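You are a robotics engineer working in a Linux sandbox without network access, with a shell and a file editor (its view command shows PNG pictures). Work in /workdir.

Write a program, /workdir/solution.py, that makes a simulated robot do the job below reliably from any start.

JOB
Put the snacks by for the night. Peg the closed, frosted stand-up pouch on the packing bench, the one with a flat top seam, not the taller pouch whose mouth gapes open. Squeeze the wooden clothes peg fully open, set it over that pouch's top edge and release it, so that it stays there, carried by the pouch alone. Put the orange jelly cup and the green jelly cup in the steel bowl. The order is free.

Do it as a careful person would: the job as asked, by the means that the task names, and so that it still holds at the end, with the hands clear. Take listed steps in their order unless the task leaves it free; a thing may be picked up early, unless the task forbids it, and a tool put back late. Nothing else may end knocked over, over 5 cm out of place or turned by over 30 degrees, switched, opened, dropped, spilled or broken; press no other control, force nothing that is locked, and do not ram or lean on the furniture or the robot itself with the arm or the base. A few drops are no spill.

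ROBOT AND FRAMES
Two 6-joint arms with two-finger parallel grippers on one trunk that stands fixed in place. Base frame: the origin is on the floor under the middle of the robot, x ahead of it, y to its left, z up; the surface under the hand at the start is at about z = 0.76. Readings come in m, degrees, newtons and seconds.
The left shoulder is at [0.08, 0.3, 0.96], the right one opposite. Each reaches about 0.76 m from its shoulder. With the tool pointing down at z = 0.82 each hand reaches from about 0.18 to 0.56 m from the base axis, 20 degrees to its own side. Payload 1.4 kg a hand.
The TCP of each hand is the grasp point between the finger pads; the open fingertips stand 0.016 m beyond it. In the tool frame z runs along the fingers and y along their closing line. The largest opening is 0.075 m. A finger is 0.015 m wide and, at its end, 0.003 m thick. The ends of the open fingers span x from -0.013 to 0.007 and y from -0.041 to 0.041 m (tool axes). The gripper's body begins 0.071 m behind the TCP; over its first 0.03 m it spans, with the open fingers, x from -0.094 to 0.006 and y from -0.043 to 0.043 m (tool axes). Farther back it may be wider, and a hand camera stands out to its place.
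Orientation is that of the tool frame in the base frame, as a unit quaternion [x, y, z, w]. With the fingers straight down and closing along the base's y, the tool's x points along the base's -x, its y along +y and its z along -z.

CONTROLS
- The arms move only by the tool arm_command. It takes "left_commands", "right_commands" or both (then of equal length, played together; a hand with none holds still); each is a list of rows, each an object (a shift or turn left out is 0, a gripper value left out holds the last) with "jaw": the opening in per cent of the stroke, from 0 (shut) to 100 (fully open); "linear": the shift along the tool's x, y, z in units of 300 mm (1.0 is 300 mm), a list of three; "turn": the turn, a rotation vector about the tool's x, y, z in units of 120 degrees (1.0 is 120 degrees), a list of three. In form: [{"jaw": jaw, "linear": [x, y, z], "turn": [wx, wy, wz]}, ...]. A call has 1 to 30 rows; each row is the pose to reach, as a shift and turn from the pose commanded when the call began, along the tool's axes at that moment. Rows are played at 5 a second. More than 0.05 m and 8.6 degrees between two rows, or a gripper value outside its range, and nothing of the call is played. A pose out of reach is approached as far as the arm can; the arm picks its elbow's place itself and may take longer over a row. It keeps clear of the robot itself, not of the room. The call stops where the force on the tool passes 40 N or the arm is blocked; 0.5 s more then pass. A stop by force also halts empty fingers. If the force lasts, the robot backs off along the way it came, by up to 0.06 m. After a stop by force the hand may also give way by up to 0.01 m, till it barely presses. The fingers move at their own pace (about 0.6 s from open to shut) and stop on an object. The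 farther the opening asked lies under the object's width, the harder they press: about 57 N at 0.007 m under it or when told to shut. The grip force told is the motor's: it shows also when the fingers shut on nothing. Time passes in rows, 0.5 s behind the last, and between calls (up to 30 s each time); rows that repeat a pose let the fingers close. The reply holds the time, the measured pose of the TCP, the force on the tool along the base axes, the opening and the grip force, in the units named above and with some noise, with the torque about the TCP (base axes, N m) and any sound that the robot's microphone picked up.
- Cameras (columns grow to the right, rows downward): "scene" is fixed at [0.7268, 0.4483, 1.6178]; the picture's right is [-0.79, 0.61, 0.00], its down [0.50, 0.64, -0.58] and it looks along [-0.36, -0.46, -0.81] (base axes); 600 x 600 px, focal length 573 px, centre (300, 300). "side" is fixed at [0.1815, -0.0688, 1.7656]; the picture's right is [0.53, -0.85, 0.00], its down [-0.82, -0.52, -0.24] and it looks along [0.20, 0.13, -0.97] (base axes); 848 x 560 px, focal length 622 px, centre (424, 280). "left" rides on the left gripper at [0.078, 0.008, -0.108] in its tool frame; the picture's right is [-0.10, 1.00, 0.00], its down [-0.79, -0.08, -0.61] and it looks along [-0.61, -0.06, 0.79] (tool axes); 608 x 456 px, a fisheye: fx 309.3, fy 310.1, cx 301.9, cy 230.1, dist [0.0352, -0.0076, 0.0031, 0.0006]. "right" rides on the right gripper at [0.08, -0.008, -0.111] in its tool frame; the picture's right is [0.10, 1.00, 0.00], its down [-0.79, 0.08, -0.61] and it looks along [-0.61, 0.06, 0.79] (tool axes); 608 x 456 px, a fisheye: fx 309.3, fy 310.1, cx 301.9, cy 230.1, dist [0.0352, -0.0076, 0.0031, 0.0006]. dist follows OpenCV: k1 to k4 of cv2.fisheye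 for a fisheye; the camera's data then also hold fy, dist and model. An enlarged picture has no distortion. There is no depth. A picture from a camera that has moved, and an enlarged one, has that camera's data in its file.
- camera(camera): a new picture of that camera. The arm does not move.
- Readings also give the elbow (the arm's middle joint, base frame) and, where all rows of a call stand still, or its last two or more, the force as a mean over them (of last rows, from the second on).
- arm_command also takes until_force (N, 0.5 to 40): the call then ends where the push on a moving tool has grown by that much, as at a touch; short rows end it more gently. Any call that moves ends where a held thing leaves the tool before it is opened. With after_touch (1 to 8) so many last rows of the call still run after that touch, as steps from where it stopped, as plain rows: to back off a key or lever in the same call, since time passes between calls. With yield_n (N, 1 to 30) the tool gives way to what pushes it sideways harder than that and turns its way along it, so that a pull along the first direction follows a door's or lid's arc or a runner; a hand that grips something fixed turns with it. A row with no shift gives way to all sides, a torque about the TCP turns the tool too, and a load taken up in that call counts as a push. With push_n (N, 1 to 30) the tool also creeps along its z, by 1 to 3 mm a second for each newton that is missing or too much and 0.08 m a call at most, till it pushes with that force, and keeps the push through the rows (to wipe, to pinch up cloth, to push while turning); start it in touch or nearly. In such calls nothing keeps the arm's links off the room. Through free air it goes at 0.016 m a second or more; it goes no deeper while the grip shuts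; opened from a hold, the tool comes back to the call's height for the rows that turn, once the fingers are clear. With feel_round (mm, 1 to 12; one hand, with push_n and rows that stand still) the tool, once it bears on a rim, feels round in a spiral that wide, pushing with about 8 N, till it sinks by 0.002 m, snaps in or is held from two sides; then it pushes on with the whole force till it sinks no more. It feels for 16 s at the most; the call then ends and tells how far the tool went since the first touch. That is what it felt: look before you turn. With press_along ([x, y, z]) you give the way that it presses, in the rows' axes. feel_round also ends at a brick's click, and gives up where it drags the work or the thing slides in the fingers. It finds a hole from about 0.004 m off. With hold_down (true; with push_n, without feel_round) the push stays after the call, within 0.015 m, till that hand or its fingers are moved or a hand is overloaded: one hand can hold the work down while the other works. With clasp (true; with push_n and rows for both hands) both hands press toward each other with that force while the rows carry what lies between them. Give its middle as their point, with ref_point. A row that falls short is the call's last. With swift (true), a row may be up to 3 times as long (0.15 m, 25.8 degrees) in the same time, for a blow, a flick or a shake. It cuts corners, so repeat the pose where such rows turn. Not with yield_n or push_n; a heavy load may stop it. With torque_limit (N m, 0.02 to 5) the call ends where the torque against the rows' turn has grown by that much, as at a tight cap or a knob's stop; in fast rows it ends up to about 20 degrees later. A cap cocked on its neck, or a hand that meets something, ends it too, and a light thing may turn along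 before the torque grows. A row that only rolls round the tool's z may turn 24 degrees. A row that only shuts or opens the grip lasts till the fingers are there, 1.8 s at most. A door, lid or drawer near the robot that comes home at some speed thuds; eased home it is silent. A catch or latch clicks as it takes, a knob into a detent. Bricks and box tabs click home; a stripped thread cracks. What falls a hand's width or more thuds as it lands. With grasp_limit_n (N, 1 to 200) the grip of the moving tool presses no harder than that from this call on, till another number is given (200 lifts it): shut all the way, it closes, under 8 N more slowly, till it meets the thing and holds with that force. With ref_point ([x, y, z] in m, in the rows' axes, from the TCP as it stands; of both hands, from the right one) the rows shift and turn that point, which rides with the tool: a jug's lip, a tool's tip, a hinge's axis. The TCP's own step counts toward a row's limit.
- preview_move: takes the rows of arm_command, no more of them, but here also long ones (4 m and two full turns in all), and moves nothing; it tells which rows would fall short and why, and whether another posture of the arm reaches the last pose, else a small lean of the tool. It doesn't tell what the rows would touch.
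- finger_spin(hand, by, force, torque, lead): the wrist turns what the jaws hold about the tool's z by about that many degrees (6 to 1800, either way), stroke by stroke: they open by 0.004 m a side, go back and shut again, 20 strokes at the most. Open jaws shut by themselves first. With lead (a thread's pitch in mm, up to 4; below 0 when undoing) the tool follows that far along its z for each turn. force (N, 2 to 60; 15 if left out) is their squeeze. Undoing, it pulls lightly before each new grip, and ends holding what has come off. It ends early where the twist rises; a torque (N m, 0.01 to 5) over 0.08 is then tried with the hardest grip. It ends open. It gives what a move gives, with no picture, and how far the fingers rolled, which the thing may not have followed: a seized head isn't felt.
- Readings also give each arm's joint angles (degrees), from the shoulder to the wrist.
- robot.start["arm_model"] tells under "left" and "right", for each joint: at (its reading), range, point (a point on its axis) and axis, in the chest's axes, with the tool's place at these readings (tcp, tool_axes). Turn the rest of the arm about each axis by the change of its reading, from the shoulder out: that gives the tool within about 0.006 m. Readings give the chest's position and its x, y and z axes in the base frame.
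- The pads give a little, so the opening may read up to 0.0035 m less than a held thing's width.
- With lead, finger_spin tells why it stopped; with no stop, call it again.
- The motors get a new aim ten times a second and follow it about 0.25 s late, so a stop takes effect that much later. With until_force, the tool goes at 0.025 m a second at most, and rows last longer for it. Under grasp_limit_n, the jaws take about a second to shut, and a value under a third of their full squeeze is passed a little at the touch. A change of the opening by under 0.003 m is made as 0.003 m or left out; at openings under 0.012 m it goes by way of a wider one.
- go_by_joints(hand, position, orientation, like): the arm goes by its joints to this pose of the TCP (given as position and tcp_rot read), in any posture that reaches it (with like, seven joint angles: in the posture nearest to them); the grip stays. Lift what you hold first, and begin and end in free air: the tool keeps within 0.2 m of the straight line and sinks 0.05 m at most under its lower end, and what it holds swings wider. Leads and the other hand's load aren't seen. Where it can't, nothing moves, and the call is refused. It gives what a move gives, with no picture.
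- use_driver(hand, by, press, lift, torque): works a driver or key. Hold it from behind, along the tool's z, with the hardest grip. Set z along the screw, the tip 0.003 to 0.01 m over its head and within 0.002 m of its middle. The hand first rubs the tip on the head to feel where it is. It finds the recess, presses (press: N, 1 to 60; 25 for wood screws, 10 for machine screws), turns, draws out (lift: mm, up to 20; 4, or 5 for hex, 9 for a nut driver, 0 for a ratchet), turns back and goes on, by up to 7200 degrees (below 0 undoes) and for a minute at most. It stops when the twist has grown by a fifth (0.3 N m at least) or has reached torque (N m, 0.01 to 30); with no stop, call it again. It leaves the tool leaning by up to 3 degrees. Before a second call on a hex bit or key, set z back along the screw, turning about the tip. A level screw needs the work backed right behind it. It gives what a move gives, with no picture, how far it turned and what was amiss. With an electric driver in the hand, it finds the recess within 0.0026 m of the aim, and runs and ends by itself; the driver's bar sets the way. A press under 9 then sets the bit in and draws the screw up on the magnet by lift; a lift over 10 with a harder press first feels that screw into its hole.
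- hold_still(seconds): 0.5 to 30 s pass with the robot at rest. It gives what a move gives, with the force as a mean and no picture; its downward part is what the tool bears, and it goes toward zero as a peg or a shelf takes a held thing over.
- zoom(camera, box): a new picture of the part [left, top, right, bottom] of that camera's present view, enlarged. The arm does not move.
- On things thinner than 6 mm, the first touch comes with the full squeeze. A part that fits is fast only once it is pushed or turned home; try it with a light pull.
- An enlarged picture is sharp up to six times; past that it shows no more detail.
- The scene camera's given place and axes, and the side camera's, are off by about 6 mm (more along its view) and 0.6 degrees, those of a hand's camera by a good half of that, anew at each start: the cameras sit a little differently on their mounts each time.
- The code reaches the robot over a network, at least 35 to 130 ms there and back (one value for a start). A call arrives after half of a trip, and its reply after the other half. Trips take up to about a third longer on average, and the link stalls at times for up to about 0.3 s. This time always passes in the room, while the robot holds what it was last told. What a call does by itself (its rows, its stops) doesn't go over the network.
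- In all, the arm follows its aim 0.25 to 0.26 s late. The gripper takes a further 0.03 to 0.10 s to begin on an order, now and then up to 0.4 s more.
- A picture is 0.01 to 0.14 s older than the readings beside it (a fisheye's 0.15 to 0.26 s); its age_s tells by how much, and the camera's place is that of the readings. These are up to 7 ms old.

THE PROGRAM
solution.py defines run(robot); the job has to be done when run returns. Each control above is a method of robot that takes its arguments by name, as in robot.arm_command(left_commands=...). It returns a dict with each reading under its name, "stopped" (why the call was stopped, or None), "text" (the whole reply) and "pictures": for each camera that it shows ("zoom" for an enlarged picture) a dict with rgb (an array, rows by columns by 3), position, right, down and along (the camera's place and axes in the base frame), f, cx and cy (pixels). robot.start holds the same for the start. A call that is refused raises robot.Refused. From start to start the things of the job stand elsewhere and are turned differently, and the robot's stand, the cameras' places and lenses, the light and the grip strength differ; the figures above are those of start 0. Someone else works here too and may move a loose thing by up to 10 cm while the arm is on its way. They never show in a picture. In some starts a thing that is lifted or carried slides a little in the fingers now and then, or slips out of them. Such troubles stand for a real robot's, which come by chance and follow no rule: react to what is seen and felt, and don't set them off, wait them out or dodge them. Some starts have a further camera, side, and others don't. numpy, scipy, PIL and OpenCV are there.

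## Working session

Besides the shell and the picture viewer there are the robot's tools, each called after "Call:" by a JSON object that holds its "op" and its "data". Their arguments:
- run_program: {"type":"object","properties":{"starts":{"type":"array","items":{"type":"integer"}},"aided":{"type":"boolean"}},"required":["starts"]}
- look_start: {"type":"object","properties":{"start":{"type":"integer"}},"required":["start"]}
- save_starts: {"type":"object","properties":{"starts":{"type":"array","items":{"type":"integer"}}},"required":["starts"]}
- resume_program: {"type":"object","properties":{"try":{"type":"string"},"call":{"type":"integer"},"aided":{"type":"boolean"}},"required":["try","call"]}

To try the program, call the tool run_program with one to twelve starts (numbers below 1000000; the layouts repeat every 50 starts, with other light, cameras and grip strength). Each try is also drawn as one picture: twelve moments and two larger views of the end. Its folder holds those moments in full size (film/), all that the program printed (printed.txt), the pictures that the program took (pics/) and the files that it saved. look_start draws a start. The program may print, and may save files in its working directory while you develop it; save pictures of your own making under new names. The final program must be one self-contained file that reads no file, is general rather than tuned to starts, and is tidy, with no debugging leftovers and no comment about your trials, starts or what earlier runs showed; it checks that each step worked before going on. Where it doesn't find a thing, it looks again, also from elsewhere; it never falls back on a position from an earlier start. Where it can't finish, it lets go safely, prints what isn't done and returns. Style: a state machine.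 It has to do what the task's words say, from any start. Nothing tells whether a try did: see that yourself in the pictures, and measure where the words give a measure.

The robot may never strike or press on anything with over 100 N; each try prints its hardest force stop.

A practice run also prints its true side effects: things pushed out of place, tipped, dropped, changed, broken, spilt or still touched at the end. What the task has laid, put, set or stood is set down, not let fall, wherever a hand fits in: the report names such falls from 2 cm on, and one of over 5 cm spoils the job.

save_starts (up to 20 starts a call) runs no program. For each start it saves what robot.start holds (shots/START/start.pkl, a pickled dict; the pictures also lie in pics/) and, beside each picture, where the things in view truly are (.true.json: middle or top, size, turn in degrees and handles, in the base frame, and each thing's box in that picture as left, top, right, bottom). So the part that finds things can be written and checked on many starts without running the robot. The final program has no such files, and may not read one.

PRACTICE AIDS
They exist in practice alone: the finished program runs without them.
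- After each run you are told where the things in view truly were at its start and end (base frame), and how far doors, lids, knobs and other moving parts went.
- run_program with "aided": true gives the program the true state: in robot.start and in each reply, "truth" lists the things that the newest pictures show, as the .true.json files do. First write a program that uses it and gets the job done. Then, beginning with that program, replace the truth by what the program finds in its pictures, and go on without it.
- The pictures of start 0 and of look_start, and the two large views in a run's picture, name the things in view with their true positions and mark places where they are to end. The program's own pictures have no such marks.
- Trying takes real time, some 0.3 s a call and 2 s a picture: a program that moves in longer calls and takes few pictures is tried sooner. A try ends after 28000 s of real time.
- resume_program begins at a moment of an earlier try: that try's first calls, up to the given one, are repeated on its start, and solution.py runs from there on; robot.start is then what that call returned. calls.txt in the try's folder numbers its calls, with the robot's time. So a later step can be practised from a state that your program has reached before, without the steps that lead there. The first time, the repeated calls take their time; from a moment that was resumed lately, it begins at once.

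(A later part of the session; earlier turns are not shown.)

```bash
cd /workdir; cat src/c_*.py src/d_*.py
```

```text
# ------------------------------------------------------------------ the arms

class Setback(Exception):
    """A step did not work; the job goes on from a safe state."""


class BadGrip(Setback):
    """What the hand holds has to be set down and taken anew."""


class Askew(Exception):
    """The open peg has slid between the fingers, or the pouch has turned: they have to be lined up anew."""


UPPER_ARM, FOREARM, WRIST, CRANK, HAND = 0.264, (0.245, 0.06), 0.074, 0.044, 0.1663
LIMITS = np.array([[-148, 173], [-88, 118], [2, 175], [-88, 88], [2, 178], [-118, 118]])
PLAY = np.array([0.17, 0.52, 0.24, 0.24, 0.2, 0.3])  # how far each joint stops short of its aim
HOME = np.array([-5.0, 3, 82, 78, 90, 0])
STROKE = 0.075
CAMERA = np.array([0.08, 0, -0.11])
PADS = shift(-0.001, 0, 0.011)  # where the fingers bear on a small thing
FINGERS_DOWN = turn(Y, 180)

# Balls that cover the hand: x, y, z in the tool frame and radius. A finger's y counts from its pad.
FINGER_BALLS = 0.001 * np.array([
    (4, 2, 14, 2), (-4, 2, 14, 2), (3, 3, 4, 3.5), (-13, 3, 4, 3.5), (2, 5, -8, 5), (-23, 5, -8, 5),
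    (-1, 8, -25, 8), (-22, 8, -25, 9), (-45, 8, -28, 8), (-5, 12, -45, 12), (-33, 12, -45, 13),
    (-60, 10, -42, 11), (-85, 10, -48, 10)])
BODY_BALLS = 0.001 * np.array(
    [(x, y, -84, 21) for x in (-78, -44, -10) for y in (-25, 0, 25)]
    + [(-44, 0, z, 38) for z in (-110, -150, -190, -230)]
    + [(-85, 0, -100, 25), (25, 0, -126, 16), (55, 0, -122, 16), (87, 0, -119, 28)])


class Arm:
    """Kinematics, body model and motion of one arm."""

    def __init__(self, link, name):
        self.link, self.name, self.side = link, name, 1 if name == 'left' else -1
        self.command, self.lead = self.tool, np.zeros(6)  # lead: how far the aim is into each joint's play
        self.held = None

    @property
    def tool(self):
        readings = self.link.readings
        rotation = Rotation.from_quat(readings[f'{self.name}_tcp_rot']).as_matrix()
        return pose(readings[f'{self.name}_position'], rotation)

    @property
    def joints(self):
        return self.solve(self.tool)[0]

    @property
    def width(self):
        return self.link.readings[f'{self.name}_width']

    @property
    def squeeze(self):
        return self.link.readings[f'{self.name}_grasp_force']

    def frames(self, joints):
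        """The frames of shoulder, elbow, wrist, knuckle and tool."""
        q, side = np.moveaxis(joints, -1, 0), self.side
        shoulder = shift(0.06, 0.3 * side, 0.96) @ turn(Z, -side * q[0]) @ shift(0.02)
        elbow = shoulder @ turn(Y, q[1]) @ shift(z=UPPER_ARM)
        wrist = elbow @ turn(Y, q[2] - 90) @ shift(FOREARM[0], 0, FOREARM[1])
        knuckle = wrist @ turn(Y, q[3]) @ shift(WRIST)
        tool = knuckle @ turn(Z, side * (q[4] - 90)) @ turn(X, -side * q[5]) @ turn(Y, 90) @ shift(CRANK, 0, HAND)
        return shoulder, elbow, wrist, knuckle, tool

    def solve(self, tool):
        """Joint angles for tool poses, and the slack left: degrees to a limit or millimetres of reach."""
        knuckle = at(tool @ shift(-CRANK, 0, -HAND)) - [0.06, 0.3 * self.side, 0.96]
        yaw = np.degrees(np.arctan2(knuckle[..., Y], knuckle[..., X]))
        local = turn(Z, -yaw) @ tool
        pitch = np.arctan2(-local[..., Z, Z], local[..., X, Z])
        out = norm(knuckle[..., :2], axis=-1) - 0.02 - WRIST * np.cos(pitch)
        up = knuckle[..., Z] + WRIST * np.sin(pitch)
        span, fore = np.hypot(out, up), np.hypot(*FOREARM)
        bend = np.arccos(np.clip((span ** 2 - UPPER_ARM ** 2 - fore ** 2) / (2 * UPPER_ARM * fore), -1, 1))
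        lift = np.degrees(np.arctan2(out, up) - np.arctan2(fore * np.sin(bend), UPPER_ARM + fore * np.cos(bend)))
        elbow = np.degrees(bend + np.arctan2(FOREARM[1], FOREARM[0]))
        swing = np.degrees(np.arcsin(np.clip(local[..., Y, Z], -1, 1)))
        rest = turn(Z, -swing) @ turn(Y, -np.degrees(pitch)) @ local @ turn(Y, -90)
        roll = np.degrees(np.arctan2(rest[..., Z, Y], rest[..., Y, Y]))
        joints = np.stack([-self.side * yaw, lift, elbow, np.degrees(pitch) + 90 - lift - elbow,
                           90 + self.side * swing, -self.side * roll], -1)
        room = np.minimum(joints - LIMITS[:, 0], LIMITS[:, 1] - joints).min(-1)
        return joints, np.minimum(room, 1000 * (UPPER_ARM + fore - span))

    def balls(self, joints, width, load=None):
        """Middles and radii of balls that cover the hand and its load, then nine for the limbs."""
        shoulder, elbow, wrist, knuckle, tool = self.frames(joints)
        finger = FINGER_BALLS + [0, width / 2, 0, 0]
        hand = np.r_[np.stack([finger, finger * [1, -1, 1, 1]], 1).reshape(-1, 4), BODY_BALLS]
        if load is not None:
            hand = np.r_[hand, load.balls]
        limbs = [at(a) + (at(b) - at(a)) * share for a, b in ((shoulder, elbow), (elbow, wrist))
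                 for share in (0.25, 0.5, 0.75, 1)] + [at(knuckle @ shift(z=0.065))]
        radii = np.r_[hand[:, 3] + 0.04 * norm(hand[:, :3], axis=1), np.full(len(limbs), 0.055)]
        return np.concatenate([carry(tool, hand[:, :3]), np.stack(limbs, -2)], -2), radii

    def play(self, poses, jaw=None, **options):
        """Sends the poses as rows. Returns why the robot stopped, or None."""
        for begin in range(0, len(poses), 30):
            steps = [untwist(inverse(self.command) @ target) for target in poses[begin:begin + 30]]
            rows = [{'linear': list(step[:3] / 0.3), 'turn': list(step[3:] / 120)} for step in steps]
            if jaw is not None:
                rows[0]['jaw'] = jaw
            stopped = self.link.move(**{f'{self.name}_commands': rows}, **options)
            if stopped:
                self.command, self.lead = self.tool, np.zeros(6)
                return stopped
            aims = np.array([self.command, *poses[begin:begin + 30]])
            for change in np.diff(self.solve(aims)[0], axis=0):
                self.lead = np.clip(self.lead + change, -PLAY, PLAY)
            self.command = aims[-1]
        return None

    def follow(self, stations, pace=1.0, **options):
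        """Goes through the joint positions, easing in and out. Returns why it stopped, or None."""
        path = through([self.solve(self.command)[0], *stations], 40)
        tools = self.frames(path)[-1]
        steps = np.array([untwist(step) for step in inverse(tools[:-1]) @ tools[1:]])
        rows = np.maximum(norm(steps[:, :3], axis=1) / 0.03, norm(steps[:, 3:], axis=1) / 5.2) / pace
        clock = np.r_[0, np.cumsum(rows + 1e-9)]
        count = int(clock[-1]) + 1
        times = clock[-1] * (1 - np.cos(np.pi * np.r_[1:count + 1, count] / count)) / 2
        joints = np.stack([np.interp(times, clock, angle) for angle in path.T], -1)
        return self.play(self.frames(joints)[-1], **options)

    def advance(self, changes, pace=0.5, **options):
        """Turns the joints by a series of changes, aiming farther by the play of those that reverse."""
        aims, lead = [self.solve(self.command)[0]], self.lead
        for change in changes:
            slack = np.where(abs(change) > 0.005, np.sign(change) * PLAY - lead, 0)
            aims += [aims[-1] + slack, aims[-1] + slack + change]
            lead = lead + slack
        return self.follow(aims[1:], pace, **options)

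    def line(self, goal, pace=0.5, **options):
        """Goes straight to a pose."""
        start = self.tool
        step = untwist(inverse(start) @ goal)
        count = int(norm(step[:3]) / 0.015) + 1
        path, slack = self.solve(np.array([start @ twist(step * k / count) for k in range(count + 1)]))
        if slack[-1] < 0:
            raise Setback(f'the {self.name} arm cannot reach')
        return self.advance(np.diff(path, axis=0) * (np.ptp(path, axis=0) > 0.07), pace, **options)

    def stroke(self, point, direction, distance, drop):
        """Lifts a point of the tool and brings it down again, a distance aside and a drop lower.

        The shoulder alone does the lifting, so that a blocked stroke pushes only downward.
        All joints arrive from the same side each time, so that friction spoils the stroke least.
        """
        aim, movers = self.solve(self.command)[0], np.eye(6)[[0, 1, 3]]
        spots = at(self.frames(np.r_[[aim], aim + 0.1 * movers])[-1] @ point)
        level = direction @ inverse(spots[1:] - spots[0]) @ movers * 0.1 * (abs(distance) > 0.0004)
        rise = 0.1 * movers[1] / (spots[2] - spots[0])[Z]
        goal, up = aim + distance * level - drop * rise + (PLAY - self.lead) * movers[1], 0.025 * rise
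        stations = [aim, aim + up, goal + up + 0.006 * level, goal + up, goal + up / 2, goal]
        return self.play(self.frames(through(stations, 5)[1:])[-1])

    def place(self, goal, within=0.0025, pace=0.5):
        """Goes straight to a pose and corrects until the readings agree."""
        for _ in range(5):
            error = untwist(inverse(self.tool) @ goal)
            if norm(error[:3]) < within and norm(error[3:]) < 1.5:
                return
            stopped = self.line(goal, pace)
            if stopped:
                raise Setback(f'the {self.name} arm stopped: {stopped}')

    def grip(self, width, force=200):
        self.play([self.command] * 3, 100 * width / STROKE, grasp_limit_n=force)
        return self.width


def through(stations, count):
    """Evenly spaced joint positions along a chain of stations."""
    legs = [np.linspace(a, b, count, endpoint=False) for a, b in zip(stations, stations[1:])]
    return np.concatenate([*legs, stations[-1:]])


class Link:
    """The robot's latest readings, and its cameras with their corrections."""

    def __init__(self, robot):
        self.robot, self.readings = robot, robot.start
        self.arms = {name: Arm(self, name) for name in ('left', 'right')}
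        pictures = robot.start['pictures']
        self.fixed = [name for name in ('side', 'scene') if name in pictures]
        self.gains = {name: white_balance(picture) for name, picture in pictures.items()}
        self.lenses = {name: Lens(picture) for name, picture in pictures.items()}
        self.mounts = {name: inverse(arm.tool) @ self.lenses[name].frame for name, arm in self.arms.items()}
        self.offsets = {name: np.zeros(3) for name in pictures}  # of a hand's camera: in the tool frame

    def move(self, **arguments):
        self.readings = self.robot.arm_command(**arguments)
        return self.readings['stopped']

    def correct(self, camera, frame):
        axes = self.arms[camera].tool[:3, :3] if camera in self.arms else np.eye(3)
        return pose(axes @ self.offsets[camera]) @ frame

    def lens(self, camera):
        lens = Lens(self.lenses[camera].data)
        if camera in self.arms:
            lens.frame = self.arms[camera].tool @ self.mounts[camera]
        lens.frame = self.correct(camera, lens.frame)
        return lens

    def look(self, camera, point=None, radius=None):
        """A new picture: the whole view, or enlarged around a point."""
        if point is None:
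            picture = self.robot.camera(camera=camera)['pictures'][camera]
        else:
            lens = self.lens(camera)
            half = np.clip(radius * lens.scale(point), 20, lens.size.min() / 2)
            middle = np.clip(lens.project(point), half, lens.size - half)
            box = [int(edge) for edge in (*(middle - half), *(middle + half))]
            picture = self.robot.zoom(camera=camera, box=box)['pictures']['zoom']
        view = View(picture, self.gains[camera])
        view.frame = self.correct(camera, view.frame)
        return view


# ------------------------------------------------------------------ planning

BOXES = {  # boxes that cover each thing: frame and half size
    'peg': [(shift(), PEG_HALF)],
    'perch': [(shift(), PEG_HALF + 0.005)],  # where the peg may still sit on the pouch
    'pouch': [(SEAM @ shift(z=-0.08), (0.076, 0.013, 0.08)), (SEAM @ shift(z=-0.098), (0.074, 0.034, 0.062))],
    'sealer': [(shift(), SEALER_HALF + 0.015), (SEALER_LEVER, (0.18, 0.04, 0.035))],
    **dict.fromkeys(CUPS, [(shift(z=0.011), (0.018, 0.018, 0.012))]),
}
SHELF = shift(0.02, 0, 0.8), (0.11, 0.4, 0.16)  # carries the arms
OPENING = {'peg': 0.028, **dict.fromkeys(CUPS, 0.052)}
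RELEASE = {'peg': 0.021, **dict.fromkeys(CUPS, 0.044)}
SLANT = 60  # between the fingers and the peg that they have pinched on the bench
TIPPED = 56  # the peg, rolled that far onto an edge, falls on its side
TAIL_GRIP = shift(0.016, 0, 0.023) @ turn(Y, SLANT - 90) @ turn(X, -90)  # its pose in that hand
BITE, BITES = 0.0028, (0.0015, 0.0042)  # how far the peg's mouth goes over the seam: only the very edge is stiff enough to carry it


def between_pads(grip):
    """The nearest pose in the tool frame in which two of the peg's faces lie flat on the pads."""
    across = abs(grip[Y, :3]).argmax()
    grip = grip @ turn(X, 180 * (grip[Y, across] < 0))
    turned = Rotation.from_rotvec(np.cross(grip[:3, across], [0, 1, 0])).as_matrix()
    return pose(at(grip) * [1, 0, 1], turned @ grip[:3, :3])


def on_its_side(peg):
    """Whether the peg lies so that a hand can pinch its tails from above."""
    return abs(peg[Z, Y]) > 0.7


def box_distance(frame, half, points):
    beyond = abs(carry(inverse(frame), points)) - half
    return norm(np.maximum(beyond, 0), axis=-1) + np.minimum(beyond.max(-1), 0)


def ball_distance(points, middles, radii):
    squares = (points ** 2).sum(-1)[..., None] - 2 * points @ middles.T + (middles ** 2).sum(-1)
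    return (np.sqrt(np.maximum(squares, 0)) - radii).min(-1)


def distance_to(name, frame, points):
    if name != 'bowl':
        return np.min([box_distance(frame @ part, half, points) for part, half in BOXES[name]], 0)
    local = points - at(frame)
    out, up = norm(local[..., :2], axis=-1), local[..., Z]
    wall = abs(np.minimum(BOWL_SPHERE - np.hypot(out, up + 0.003), up + BOWL_DEPTH))
    return np.minimum(np.hypot(out - 0.097, up) - 0.003, np.where(up < 0, wall, 1))


class Held:
    """A thing in a hand, with its pose in the tool frame."""

    def __init__(self, name, grip):
        self.name, self.grip = name, grip
        self.by_tails = name == 'peg' and abs(grip[Y, Z]) > 0.7 and at(inverse(grip) @ PADS)[X] < -0.008
        if name == 'peg':
            middles, radius = grid(np.linspace(-0.03, 0.03, 5), [0], [0]).T, 0.006
        else:
            middles, radius = np.r_[circle(0.015, 0.003, 8), [[0, 0, 0.017]]], 0.005
        self.balls = np.c_[carry(grip, middles), np.full(len(middles), radius)]


class Planner:
    """Knows where the things stand, and picks poses and routes that keep clear of them.

    A merit is zero at best, and -inf where nothing is fit.
    """

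    def __init__(self, arms):
        self.arms = arms
        self.places = {}
        self.random = np.random.default_rng(0)
        self.map_frame, self.bare = shift(0.5, 0, BENCH), np.zeros((201, 201), np.uint8)

    def other(self, arm):
        return next(other for other in self.arms.values() if other is not arm)

    def map_bench(self, view):
        self.bare |= view.flatten(view.colour('bench'), self.map_frame, 0.5, 0.005) > 0.5

    def bare_around(self, points):
        """How far the bench is bare around points on it."""
        reach = cv2.distanceTransform(cv2.morphologyEx(self.bare, cv2.MORPH_CLOSE, disc(3)), cv2.DIST_L2, 5)
        cells = (points - at(self.map_frame))[..., 1::-1] / 0.005 + 100
        return 0.005 * map_coordinates(reach, np.moveaxis(cells, -1, 0), order=1)

    def on_sealer(self, view, place):
        """Whether what a camera shows at a place is in fact a part of the sealer."""
        sight = np.linspace(at(place), at(view.frame), 100)
        return 'sealer' in self.places and box_distance(self.places['sealer'], SEALER_HALF, sight).min() < 0

    def in_bowl(self, name):
        return name in CUPS and {name, 'bowl'} <= set(self.places) and apart(self.places[name], self.places['bowl']) < 0.066

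    def room(self, points, skip=()):
        """The distance from points to the nearest thing."""
        gaps = [distance_to(name, frame, points) for name, frame in self.places.items() if name not in skip]
        return np.min([np.ones(points.shape[:-1]), *gaps], 0)

    def gaps(self, arm, joints, width, skip=()):
        """The gap from each of the arm's balls to anything.

        Skipping the bench spares only fingers and load; skipping the other arm counts on its going home.
        """
        middles, radii = arm.balls(joints, width, None if 'load' in skip else arm.held)
        gaps = np.minimum(self.room(middles, skip),
                          middles[..., Z] - BENCH + 0.025 * ('bench' in skip) * (radii < 0.018))
        gaps[..., :-9] = np.minimum(gaps[..., :-9], box_distance(*SHELF, middles[..., :-9, :]))
        other = self.other(arm)
        others = other.balls(HOME if 'arm' in skip else other.joints, other.width, other.held)
        return np.minimum(gaps, ball_distance(middles, *others) - 0.015) - radii

    def clearance(self, *conditions):
        return self.gaps(*conditions).min(-1)

    def rate(self, arm, ways, width, skip=(), need=0.006, want=0.03):
        """The merits of ways (candidate, step, pose), by the arm's slack and clearance."""
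        joints, slack = arm.solve(ways)
        gaps = self.gaps(arm, joints, width, skip).min(1, initial=1)
        slack, gap, limbs = slack.min(1), gaps.min(1, initial=1), gaps[:, -9:].min(1, initial=1)
        merit = 400 * np.minimum(gap, 0) + sum(weight * np.minimum(share - 1, 0) for weight, share
                                               in ((2, gap / want), (3, limbs / 0.04), (1.5, slack / 18)))
        return np.where((gap > need) & (slack > 3), merit, -np.inf)

    def best(self, arm, ways, cost, options, *conditions):
        """The best merit among ways that have a cost, and the option that belongs to it."""
        fit = np.flatnonzero(arm.solve(ways)[1].min(1, initial=99) > 3)
        fit, found = fit[np.argsort(cost[fit])], (-np.inf, None)
        for some in np.array_split(fit, len(fit) // 100 + 1):
            if not len(some) or -cost[some[0]] < found[0]:
                break
            merit = self.rate(arm, ways[some], *conditions) - cost[some]
            if merit.max() > found[0]:
                found = merit.max(), options[some[merit.argmax()]]
        return found

    def route(self, arm, goal):
        """The shortest of a few chains of joint positions to the goal that soon gains a good clearance."""
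        start = arm.joints
        ends = np.array([start, goal])[:, None]
        end_gaps, end_balls = self.gaps(arm, ends, arm.width), arm.balls(ends, arm.width, arm.held)[0]
        lifts = np.array([(0, -a, -b, 0, 0, 0) for a, b in ((0, 0), (8, 0), (8, 8), (20, 0), (15, 15), (32, 10))])
        chains = [[start, start + a, *middle, goal + b, goal] for middle in ([], [HOME]) for a in lifts for b in lifts]
        chains.sort(key=lambda chain: norm(np.diff(chain, axis=0) * [1, 1, 1, 0.5, 0.5, 0.3], axis=1).sum())
        detours = self.random.uniform(-1, 1, (200, 2, 6)) * [15, 12, 12, 20, 15, 15] + [0, -12, -5, 0, 0, 0]
        most, best = -np.inf, None
        for chain in chains + [[start, start + a, *middle, goal + b, goal] for a, b in detours for middle in ([], [HOME])]:
            path = through(chain, 15)
            gaps = self.gaps(arm, path, arm.width)
            gone = norm(arm.balls(path, arm.width, arm.held)[0] - end_balls, axis=-1)
            spare = (gaps - np.minimum((end_gaps + 0.25 * gone).min(0), 0.04)).min() + 0.004
            clear = (gaps > np.minimum(end_gaps.min(0) - 0.004, 0.012)).all()
            if clear and spare > most and arm.solve(arm.frames(path)[-1])[1].min() > 0:
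                most, best = spare, chain[1:]
            if most > 0 or best is not None and chain is chains[-1]:
                break
        if best is None:
            raise Setback(f'no clear way for the {arm.name} arm')
        return best

    def vantage(self, arm, point, cost, distances=(0.26, 0.32), skip=()):
        """A pose well clear of everything from which the hand's camera sees a point."""
        yaw, tilt, roll, aim, away = grid(range(-135, 136, 15), range(0, 61, 10), range(-90, 91, 30), (8, 20), distances)
        sights = pose(point) @ turn(Z, yaw) @ FINGERS_DOWN @ turn(Y, -tilt) @ turn(Z, roll)
        tools = sights @ shift(z=-away) @ turn(Y, aim) @ pose(-CAMERA)
        rays = carry(sights, grid([0], [0], -np.linspace(0.02, 0.25, 12)).T)
        cost = (cost(-sights[:, :3, Z]) + 3 * (self.room(rays, skip).min(1) < 0.025)
                + norm(arm.solve(tools)[0] - arm.joints, axis=1) / 200)
        return self.best(arm, tools[:, None], cost, tools, arm.width, (), 0.035, 0.07)

    def grasp(self, arm, name, place, by_tails=False, facing=0):
        """The tool's pose on a cup, on the upper half of the peg or, if that lies on its side, on its tails."""
        foot, rest = footprint(name, place)
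        if by_tails:
            yaw, tilt, roll = grid([180], (SLANT - 90, SLANT - 85), (-7, 0, 7))
            foot, height, cost = foot @ shift(-0.0205), 0.0015, (tilt + 90 - SLANT) / 3 + abs(roll) / 5
        elif name == 'peg':
            yaw, tilt, roll = grid([facing], range(-10, 31, 5), (-14, -7, 0, 7, 14))
            cost = (tilt / 15 - 0.6) ** 2 + abs(roll) / 10
            foot, height = (foot @ shift(0.02), 0.0015) if on_its_side(place) else (foot @ shift(0.008), 0.007)
        else:
            lying = abs(rest[Z, Z]) < 0.9
            yaw, tilt, roll = grid(range(0, 360, 180 if lying else 10), range(-20, 41, 10), [0])
            cost, height = abs(tilt - 20) / 60, 0.005
        axes = turn(Z, yaw) @ FINGERS_DOWN @ turn(X, roll) @ turn(Y, -tilt)
        corners = [(x, y, z) for x, z in ((0.006, 0), (-0.005, 0), (-0.024, -0.02)) for y in (-0.008, 0.008)]
        tips = shift(z=height - carry(axes, corners)[..., Z].min(1)) @ axes @ shift(z=-0.016)
        pads = at(tips @ PADS) * [1, 1, 0]
        tools = foot @ pose(-pads) @ tips
        ways = tools[:, None] @ shift(z=-np.array([0, 0.025, 0.05]))
        stretch = max(apart(foot, arm.frames(HOME)[0]) - 0.47, 0)
        cost = cost + abs(arm.solve(tools)[0][:, 5]) / 300 + stretch / 0.07
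        return self.best(arm, ways, cost, tools, OPENING[name], (name, 'bench', 'arm', 'load'), -0.008)

    def into_bowl(self, arm, grip):
        """The tool's pose for letting go of a cup low inside the bowl, and the way out from there."""
        middle, half = np.array([(-0.03, 0, 0, 40, 0, 0), (0.045, 0.04, 30, 30, 115, 1)])
        found = -np.inf, None
        for spread, count in ((1, 20000), (0.3, 4000), (0.3, 4000), (0.1, 2000)):
            draws = middle + spread * half * self.random.uniform(-1, 1, (count, 6))
            ways, cost = self.bowl_ways(arm, grip, *draws.T)
            merit, k = self.best(arm, ways, cost, range(count), RELEASE[arm.held.name], ('bench', 'load', 'arm', *CUPS), -0.02, 0.015)
            if merit > found[0]:
                found, middle = (merit, ways[k]), draws[k]
        return found

    def bowl_ways(self, arm, grip, out, aside, yaw, tilt, roll, spare):
        """Ways out of the bowl for a cup held just above its wall, and their costs."""
        bowl = self.places['bowl']
        outward = at(bowl) - at(arm.frames(HOME)[0])
        facing = pose(at(bowl)) @ turn(Z, np.degrees(np.arctan2(outward[Y], outward[X])))
        cups = turn(Z, yaw) @ FINGERS_DOWN @ turn(Y, -tilt) @ turn(Z, roll) @ grip
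        cups = shift(out, aside) @ pose(-carry(cups, [(0, 0, 0.008)])[:, 0]) @ cups
        points = carry(cups, np.concatenate([piece[::3] for piece in CUP]))
        wall = -0.003 - np.sqrt(np.maximum(BOWL_SPHERE ** 2 - (points[..., :2] ** 2).sum(-1), 0))
        fall = 0.07 * spare ** 4
        height = (np.maximum(wall, -BOWL_DEPTH) - points[..., Z]).max(1) + 0.005 + fall
        cups = facing @ shift(z=height) @ cups
        ups, backs = np.array([(0, 0.02, 0.05, 0.09), (0, 0, 0.01, 0.025)])
        ways = shift(z=ups) @ (cups @ inverse(grip))[:, None] @ shift(z=-backs)
        others = [self.places[name] for name in CUPS if self.in_bowl(name)]
        if others:
            crowding = np.maximum(0.046 - apart(cups, others[0]), 0) / 0.007
        else:
            crowding = np.maximum(0.5 - abs(aside) / 0.04, 0)
        return ways, (height + BOWL_DEPTH + fall) / 0.015 + (1 - cups[:, Z, Z]) + crowding

    def onto_bench(self, arm, name, grip, usefulness):
        """The tool's pose for setting a thing on bare bench, where it is of the most use.

        A peg that is held by its sides is set on an edge, so that it tips over.
        """
        x, y, yaw, tilt = self.random.uniform((0.28, -0.3, -180, -25), (0.52, 0.3, 180, 40), (30000, 4)).T
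        if name == 'peg' and abs(grip[Y, Y]) > 0.7:
            loads = turn(Z, yaw) @ turn(X, np.sign(tilt) * TIPPED) @ turn(X, 180 * (grip[Z, Z] > 0))
        else:
            loads = turn(Z, yaw) @ FINGERS_DOWN @ turn(Y, -tilt) @ pose(-at(grip)) @ grip
        shape = np.concatenate(peg_slats() if name == 'peg' else [piece[::3] for piece in CUP])
        height = -carry(loads, shape)[..., Z].min(1)
        loads = shift(x, y, BENCH + height) @ loads
        free = np.minimum(self.bare_around(at(loads)), self.room(at(loads), (name,)) - 0.01)
        cost = np.hypot(x - 0.38, y) / 0.3 + height / 0.004 - np.minimum(free, 0.08) / 0.03
        some = np.flatnonzero(free > 0.04)
        some = some[arm.solve(loads[some] @ inverse(grip))[1] > 3]
        some = some[np.argsort(cost[some])[:1500]]
        ways = shift(z=np.array([0, 0.05])) @ (loads[some] @ inverse(grip))[:, None]
        merit = self.rate(arm, ways, RELEASE[name], (name, 'bench', 'arm'), 0.002) - cost[some]
        rated = [(merit[k] + max(usefulness(loads[some[k]]), -20), ways[k, 0]) for k in np.argsort(-merit)[:600:6]]
        return max(rated, key=first, default=(-np.inf, None))

    def onto_pouch(self, arm, grip):
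        """The pose of the peg's mouth on the top edge, in the seam's frame, with the rolls in the camera's view."""
        flip, along, skew, tip, lean = grid((0, 180), np.linspace(0.005, 0.045, 5), (-3, 0, 3),
                                            range(-12, 13, 3), range(-8, 9, 4))
        seats = turn(Z, flip) @ shift(-along) @ turn(Z, 90 + skew) @ turn(Y, 90 + tip) @ turn(Z, lean)
        tools = self.places['pouch'] @ SEAM @ seats @ inverse(grip @ MOUTH)
        ways = np.stack([shift(z=-BITE) @ tools, shift(z=0.02) @ tools, shift(z=0.01) @ tools @ shift(z=-0.05)], 1)
        ends = carry(inverse(shift(z=0.01) @ tools) @ self.places['pouch'], ROLL_ENDS) - CAMERA
        unseen = np.mean(ends[..., X] > 0.05 * ends[..., Z], -1)
        cost = along / 0.08 + abs(skew) / 4 + abs(tip) / 10 + (tip / 10) ** 2 + abs(lean) / 6 + 4 * unseen
        return self.best(arm, ways, cost, seats, 0.045, ('peg', 'arm', 'load'), 0.002, 0.02)
```

```bash
cd /workdir; sed -n 1,330p src/e_job.py
```

```text
# ------------------------------------------------------------------ the job

TASKS = {'green': 'the green jelly cup in the bowl', 'orange': 'the orange jelly cup in the bowl',
         'peg': 'the peg on the closed pouch'}  # the peg comes last, so that nothing brushes it off
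MOST_STEPS = 100  # states passed for one task
PRECISION = {'peg': 0.0014, **dict.fromkeys(CUPS, 0.002)}
GRIP_FORCE = {'peg': 200, **dict.fromkeys(CUPS, 18)}
GRIP_WIDTH = {'peg': (0.003, 0.0145), **dict.fromkeys(CUPS, (0.012, 0.042))}
TAILS_SHUT = 0.012  # the width over the peg's tails with nothing in its mouth
TAILS_OPEN = 0.0093  # the most that the same may be when it is fully open
TAILS_TAPER = 0.21
SHUT_FORCE, OPEN_FORCE = 3, 28  # too little to open the peg, and enough to keep it open
EASING = (14, 6)  # the forces by which the squeeze is let off
CREEP = (0.003, 0.0003, 0.0008, 0.5, 1.2, 0.7)  # how far the squeezed peg may move between the fingers
DAB_STEP = 0.0015
JAW, ASIDE = 0.0038, 0.006  # from the middle of the open peg's mouth to a jaw, and to where that lands well
SPOTS = np.linspace(-0.005, 0.005, 101)
LOOKOUTS = ((0.4, 0.0), (0.4, 0.25), (0.4, -0.25), (0.58, 0.15), (0.58, -0.15))


def need(found, trouble):
    """The option that a planner has found, if it is fit."""
    merit, option = found
    if not np.isfinite(merit):
        raise Setback(trouble)
    return option


def aside(mouth):
    """Where across the seam the mouth has to be for its higher jaw to land on the top edge."""
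    return np.copysign(ASIDE, -mouth[Y, X] + 0.03)


class Job:
    """A state machine: each state is a method that returns the next state."""

    def __init__(self, robot):
        self.robot, self.link = robot, Link(robot)
        self.arms = self.link.arms
        self.plan = Planner(self.arms)
        self.places = self.plan.places
        self.todo, self.given_up = list(TASKS), []
        self.steps = self.setbacks = self.searches = 0  # counted for each task
        self.trouble = None
        self.task = self.todo[0]
        self.arm = None  # the arm at work
        self.taker = None  # the arm that will set the peg
        self.pinch = None  # the width over the open peg's tails in that hand
        self.pouch = None  # the pouch's pose as that hand's camera sees it
        self.seat = None  # the pose that the peg's mouth is to have, in the seam's frame
        self.edge = None  # the height of the top edge as the arm feels it
        self.overrun = None  # how far below that the last dab was aimed
        self.odds = None  # how likely the peg goes over the seam at each of the spots across it
        self.bite, self.depth = BITE, None  # how far it is to go over the seam, and has gone
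        self.wood = None  # its tones in the hand's camera
        self.nudged = np.zeros(3)  # how far the places are shifted from where the fixed cameras show them
        self.sightings = 0  # how often these were compared with a hand's camera

    def run(self):
        state = self.prepare
        while state is not None and self.steps < MOST_STEPS + 4:
            self.steps += 1
            try:
                state = state() if self.steps < MOST_STEPS else self.give_up()
            except Askew:
                state = self.hover
            except (Setback, self.robot.Refused) as trouble:
                print(f'{state.__name__}: {trouble}')
                self.trouble, state = trouble, self.recover
        undone = [TASKS[name] for name in self.given_up + self.todo]
        print('Not done: ' + '; '.join(undone) if undone else 'All done.')

    def next_task(self):
        self.todo.pop(0)
        self.steps = self.setbacks = self.searches = 0
        return self.choose

    # ---------------------------------------------------------- states

    def prepare(self):
        """Corrects the cameras, notes the sealer and takes the arms out of the view."""
        views = {name: View(picture, self.link.gains[name]) for name, picture in self.robot.start['pictures'].items()}
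        sealer = find_sealer(views.values())
        if sealer is not None:
            self.places['sealer'] = sealer
        for arm in self.arms.values():
            self.calibrate(arm)
            arm.follow([HOME])
        bowls = [self.locate('bowl', name, views[name]) for name in self.link.fixed]
        if len(bowls) == 2 and all(bowl is not None for bowl in bowls):
            self.link.offsets[self.link.fixed[1]][:2] = (at(bowls[0]) - at(bowls[1]))[:2]
        self.plan.map_bench(views[self.link.fixed[0]])
        return self.choose

    def choose(self):
        """Looks over the bench and picks what to do next."""
        if not self.todo:
            return None
        self.task = self.todo[0]
        self.survey()
        for name in ('pouch', 'bowl', self.task):
            if name not in self.places and name not in self.loads() and not self.search(name):
                print(f'The {name} is not to be found.')
                self.searches += 1
                return self.choose if self.searches < 3 else self.give_up
        if self.plan.in_bowl(self.task):
            return self.next_task()
        return self.deliver if self.loads() else self.inspect

    def inspect(self):
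        """Looks at the thing from a safe distance; at the peg from its side, to tell tails from mouth."""
        name, place = self.task, self.places[self.task]
        across = footprint(name, place)[0][:3, Y]

        def cost(toward_camera):
            return 8 * abs(abs(toward_camera @ across) - 0.72) if name == 'peg' else 1 - toward_camera[:, Z]

        if name == 'peg':
            self.choose_taker()
        options, favourite = [], self.taker if name == 'peg' else self.choose_grasp()[0]
        for arm in self.arms.values():
            merit, tool = self.plan.vantage(arm, at(place), cost, skip=(name,))
            options.append((merit + 2 * (arm is favourite), (arm, tool)))
        self.arm, tool = need(max(options, key=first), f'no place to look at the {name} from')
        self.travel(self.arm, tool)
        self.survey()
        place = self.locate(name, self.arm.name, self.link.look(self.arm.name), at(self.places[name]), 0.12)
        if place is None:
            del self.places[name]
            raise Setback(f'the {name} is not where it was')
        self.anchor(name, place)
        if self.nudged.any():
            self.trim_cameras()
        if name == 'peg':
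            self.note(name, orient_peg(self.link.look(self.arm.name, at(place), 0.05), place))
        return self.take

    def take(self):
        """Goes down onto the thing under the eye of the hand's camera."""
        name = self.task
        arm, tool = self.choose_grasp()
        if tool is None:
            raise Setback(f'no hand can get at the {name}')
        self.arm, grip = arm, inverse(tool) @ self.places[name]
        self.go_home(self.plan.other(arm))
        arm.grip(OPENING[name])
        self.travel(arm, tool @ shift(z=-0.05))
        for step, back in enumerate((0.05, 0.02, *[0] * 8)):
            seen = self.track(arm, name, 0.02 + 0.8 * back)
            if not step and apart(seen, tool @ grip) > 0.03:
                return self.take
            goal = pose(at(seen @ inverse(grip)), (self.places[name] @ inverse(grip))[:3, :3])
            if self.plan.clearance(arm, arm.solve(goal)[0], arm.width, (name, 'bench')) < -0.012:
                raise Setback(f'there is no room to take the {name}')
            if back:
                arm.place(goal @ shift(z=-back), 0.25 * back - 0.002)
            elif norm(at(inverse(arm.tool) @ goal) * [1, 0.5, 1]) < PRECISION[name] * (0.7 + step / 5):
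                break
            else:
                arm.line(goal, 0.3)
        else:
            raise Setback(f'the fingers do not get to the {name}')
        grip = inverse(arm.tool) @ seen
        grip[Y, 3] = 0
        arm.held = Held(name, between_pads(grip) if name == 'peg' else grip)
        del self.places[name]
        return self.lift

    def lift(self):
        """Grips the thing and lifts it. A peg pinched by its tails is tried once, then carried shut."""
        arm = self.arm
        arm.grip(0, GRIP_FORCE[self.task])
        self.feel_load(arm)
        if arm.held.by_tails:
            self.squeeze_open(arm)
            self.pinch = arm.width
            arm.grip(0, SHUT_FORCE)
        arm.line(shift(z=0.03) @ arm.tool @ shift(z=-0.015))
        self.feel_load(arm)
        return self.deliver

    def deliver(self):
        """Decides where the thing in the hand goes."""
        arm = self.arm
        if self.task == 'peg':
            return self.approach if arm.held.by_tails else self.relay
        if arm is self.bowl_arm() or self.plan.into_bowl(arm, arm.held.grip)[0] > -2.5:
            return self.put_in_bowl
        return self.relay

    def relay(self):
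        """Sets the thing down where the other hand gets at it."""
        self.set_down(self.arm)
        self.go_home(self.arm)
        return self.choose

    def put_in_bowl(self):
        """Lowers the cup into the bowl and lets go; the next look tells whether it is there."""
        arm = self.arm
        way = need(self.plan.into_bowl(arm, arm.held.grip), 'the bowl is out of reach')
        self.travel(arm, way[-1])
        self.feel_load(arm)
        bowl, quality = fit_bowl(self.link.look(arm.name), self.places['bowl'], (0.012, 0.012, 0.008, 3, 3, 1))
        if quality < 0.4 or apart(bowl, self.places['bowl']) > 0.03:
            raise Setback('the bowl is not where it was')
        self.anchor('bowl', bowl)
        way = need(self.plan.into_bowl(arm, arm.held.grip), 'the bowl is out of reach')
        self.travel(arm, way[-1])
        for tool in way[-2:0:-1]:
            arm.place(tool, 0.004)
            self.feel_load(arm)
        arm.line(way[0], 0.3)
        self.release(arm)
        for tool in way[1:]:
            arm.line(tool)
        self.go_home(arm)
        return self.choose

    def approach(self):
        """Carries the peg, mouth down, to a place above the pouch."""
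        arm = self.arm
        self.nudge(-self.nudged)
        self.places.pop('perch', None)
        self.pouch = self.places['pouch']
        merit, self.seat = self.plan.onto_pouch(arm, arm.held.grip)
        if not np.isfinite(merit):
            raise BadGrip('the top of the pouch is out of reach')
        tool = self.pouch @ SEAM @ self.seat @ inverse(arm.held.grip @ MOUTH)
        self.travel(arm, shift(z=0.01) @ tool @ shift(z=-0.05))
        return self.hover

    def hover(self):
        """Squeezes the peg fully open and brings one of its jaws just above the pouch's top edge."""
        arm = self.arm
        self.squeeze_open(arm)
        for height, reach in ((0.018, 0.03), (0.012, 0.005), (0.012, 0.005)):
            self.see_load(arm)
            mouth = self.see_mouth(arm, reach)
            goal = shift(0, aside(self.seat), height) @ self.seat
            arm.place(self.pouch @ SEAM @ goal @ inverse(self.pouch @ SEAM @ mouth) @ arm.tool, pace=0.3)
        return self.feel_edge

    def feel_edge(self):
        """Dabs lower and lower until that jaw lands on the top edge at the same height again and again."""
        mouth, aim = self.see_mouth(self.arm), aside(self.seat)
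        across, above = at(mouth)[1:]
        aside_by, drop, heights = aim - across, above - 0.004, []
        while above > -0.009 and len(heights) < 20:
            across, above, height = self.dab(aside_by, drop)
            heights = sorted([*heights, height])
            landings = np.sum(heights < heights[0] + 0.0015)
            aside_by, drop = (aim - across) / 2, DAB_STEP * (landings < 5)
            for level in (heights[:4], heights[1:5]):
                if len(level) == 4 and np.ptp(level) < 0.0008 and level[0] < heights[0] + 0.0012 and above < 0.006:
                    self.edge = np.median(level) + JAW * abs(mouth[Y, X])
                    self.overrun = DAB_STEP * (min(np.sum(heights < level[0] + 0.0012), 5) - 0.5)
                    self.odds = np.exp(-(SPOTS / 0.0025) ** 2)
                    return self.straddle
        raise BadGrip("the pouch's top edge is not to be felt")

    def straddle(self):
        """Dabs until the mouth rests just deep enough over the seam; each dab tells more of where that is."""
        mouth, aim = self.see_mouth(self.arm), SPOTS[self.odds.argmax()]
        aside_by, drop, misses, hits = aim - at(mouth)[Y], self.bite - self.overrun, 0, 0
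        for count in range(40):
            across, _, height = self.dab(aside_by, drop)
            depth, near = self.edge - height, np.exp(-((SPOTS - across) / 0.0012) ** 2)
            if depth > 0.0007 + JAW * abs(mouth[Y, X]):
                self.odds, misses, hits = self.odds * (1 + 9 * near), 0, hits + 1
                aim, aside_by, drop = across, 0.0, max(0.8 / hits, 0.3) * (self.bite - depth)
            elif depth < -0.001:
                aside_by, drop, misses = (aim - across) / 2, 0.3 * (self.bite - depth) * (misses < 4), misses + 1
            else:
                self.odds, start = self.odds * (1 - 0.7 * near), (aim + across) / 2
                aim = SPOTS[self.odds.argmax()]
                aside_by, drop, misses = aim - start, 0.0007 * (misses < 4), misses + 1
            if abs(depth - self.bite) < 0.0006 + 0.00001 * count:
                self.depth = self.overrun = depth
                return self.ease
        raise BadGrip('the peg does not go over the seam')

    def ease(self):
        """Lets off the squeeze until the peg's spring bears on the seam; if the arm sags meanwhile, sets it anew."""
        arm = self.arm
        empty, mouth = (2 * TAILS_SHUT + arm.width) / 3, arm.held.grip @ MOUTH
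        edge = at(arm.tool @ mouth)[Z] + self.depth
        for force in EASING:
            arm.grip(0, force)
            if not BITES[0] < edge - at(arm.tool @ mouth)[Z] < BITES[1]:
                self.bite = (self.bite + BITES[0] + 0.0006) / 2
                self.squeeze_open(arm)
                self.see_load(arm)
                return self.straddle
            if arm.width > empty:
                self.squeeze_open(arm)
                raise BadGrip("the seam is not between the peg's jaws")
            if arm.squeeze > force + 10:
                raise BadGrip('the grip does not ease')
        return self.let_go

    def let_go(self):
        """Opens the fingers and draws them back from the peg."""
        arm = self.arm
        self.places['perch'] = arm.tool @ arm.held.grip
        self.release(arm)
        arm.grip(0.045)
        self.back_off(arm, (0.03, 0), (0.02, 0.03))
        return self.check_peg

    def check_peg(self):
        """Waits a little and looks whether the pouch carries the peg."""
        arm, peg = self.arm, self.places['perch']
        self.robot.hold_still(seconds=4)
        cover = peg_cover(self.link.look(arm.name, at(peg), 0.07), peg, self.wood)
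        self.back_off(arm, (0.02, 0.04), (0, 0.04), (0.03, 0))
        self.go_home(arm)
        if cover < 0.85:
            raise Setback('the peg has not stayed on the pouch')
        return self.next_task()

    def recover(self):
        """Frees the arms after a setback; mostly keeps a well held thing for another go."""
        self.setbacks += 1
        self.free_arms(keep=self.setbacks % 4 and not isinstance(self.trouble, BadGrip))
        return self.choose

    def give_up(self):
        """Sets down what is held and leaves the task undone."""
        self.free_arms(keep=False)
        self.given_up.append(self.task)
```

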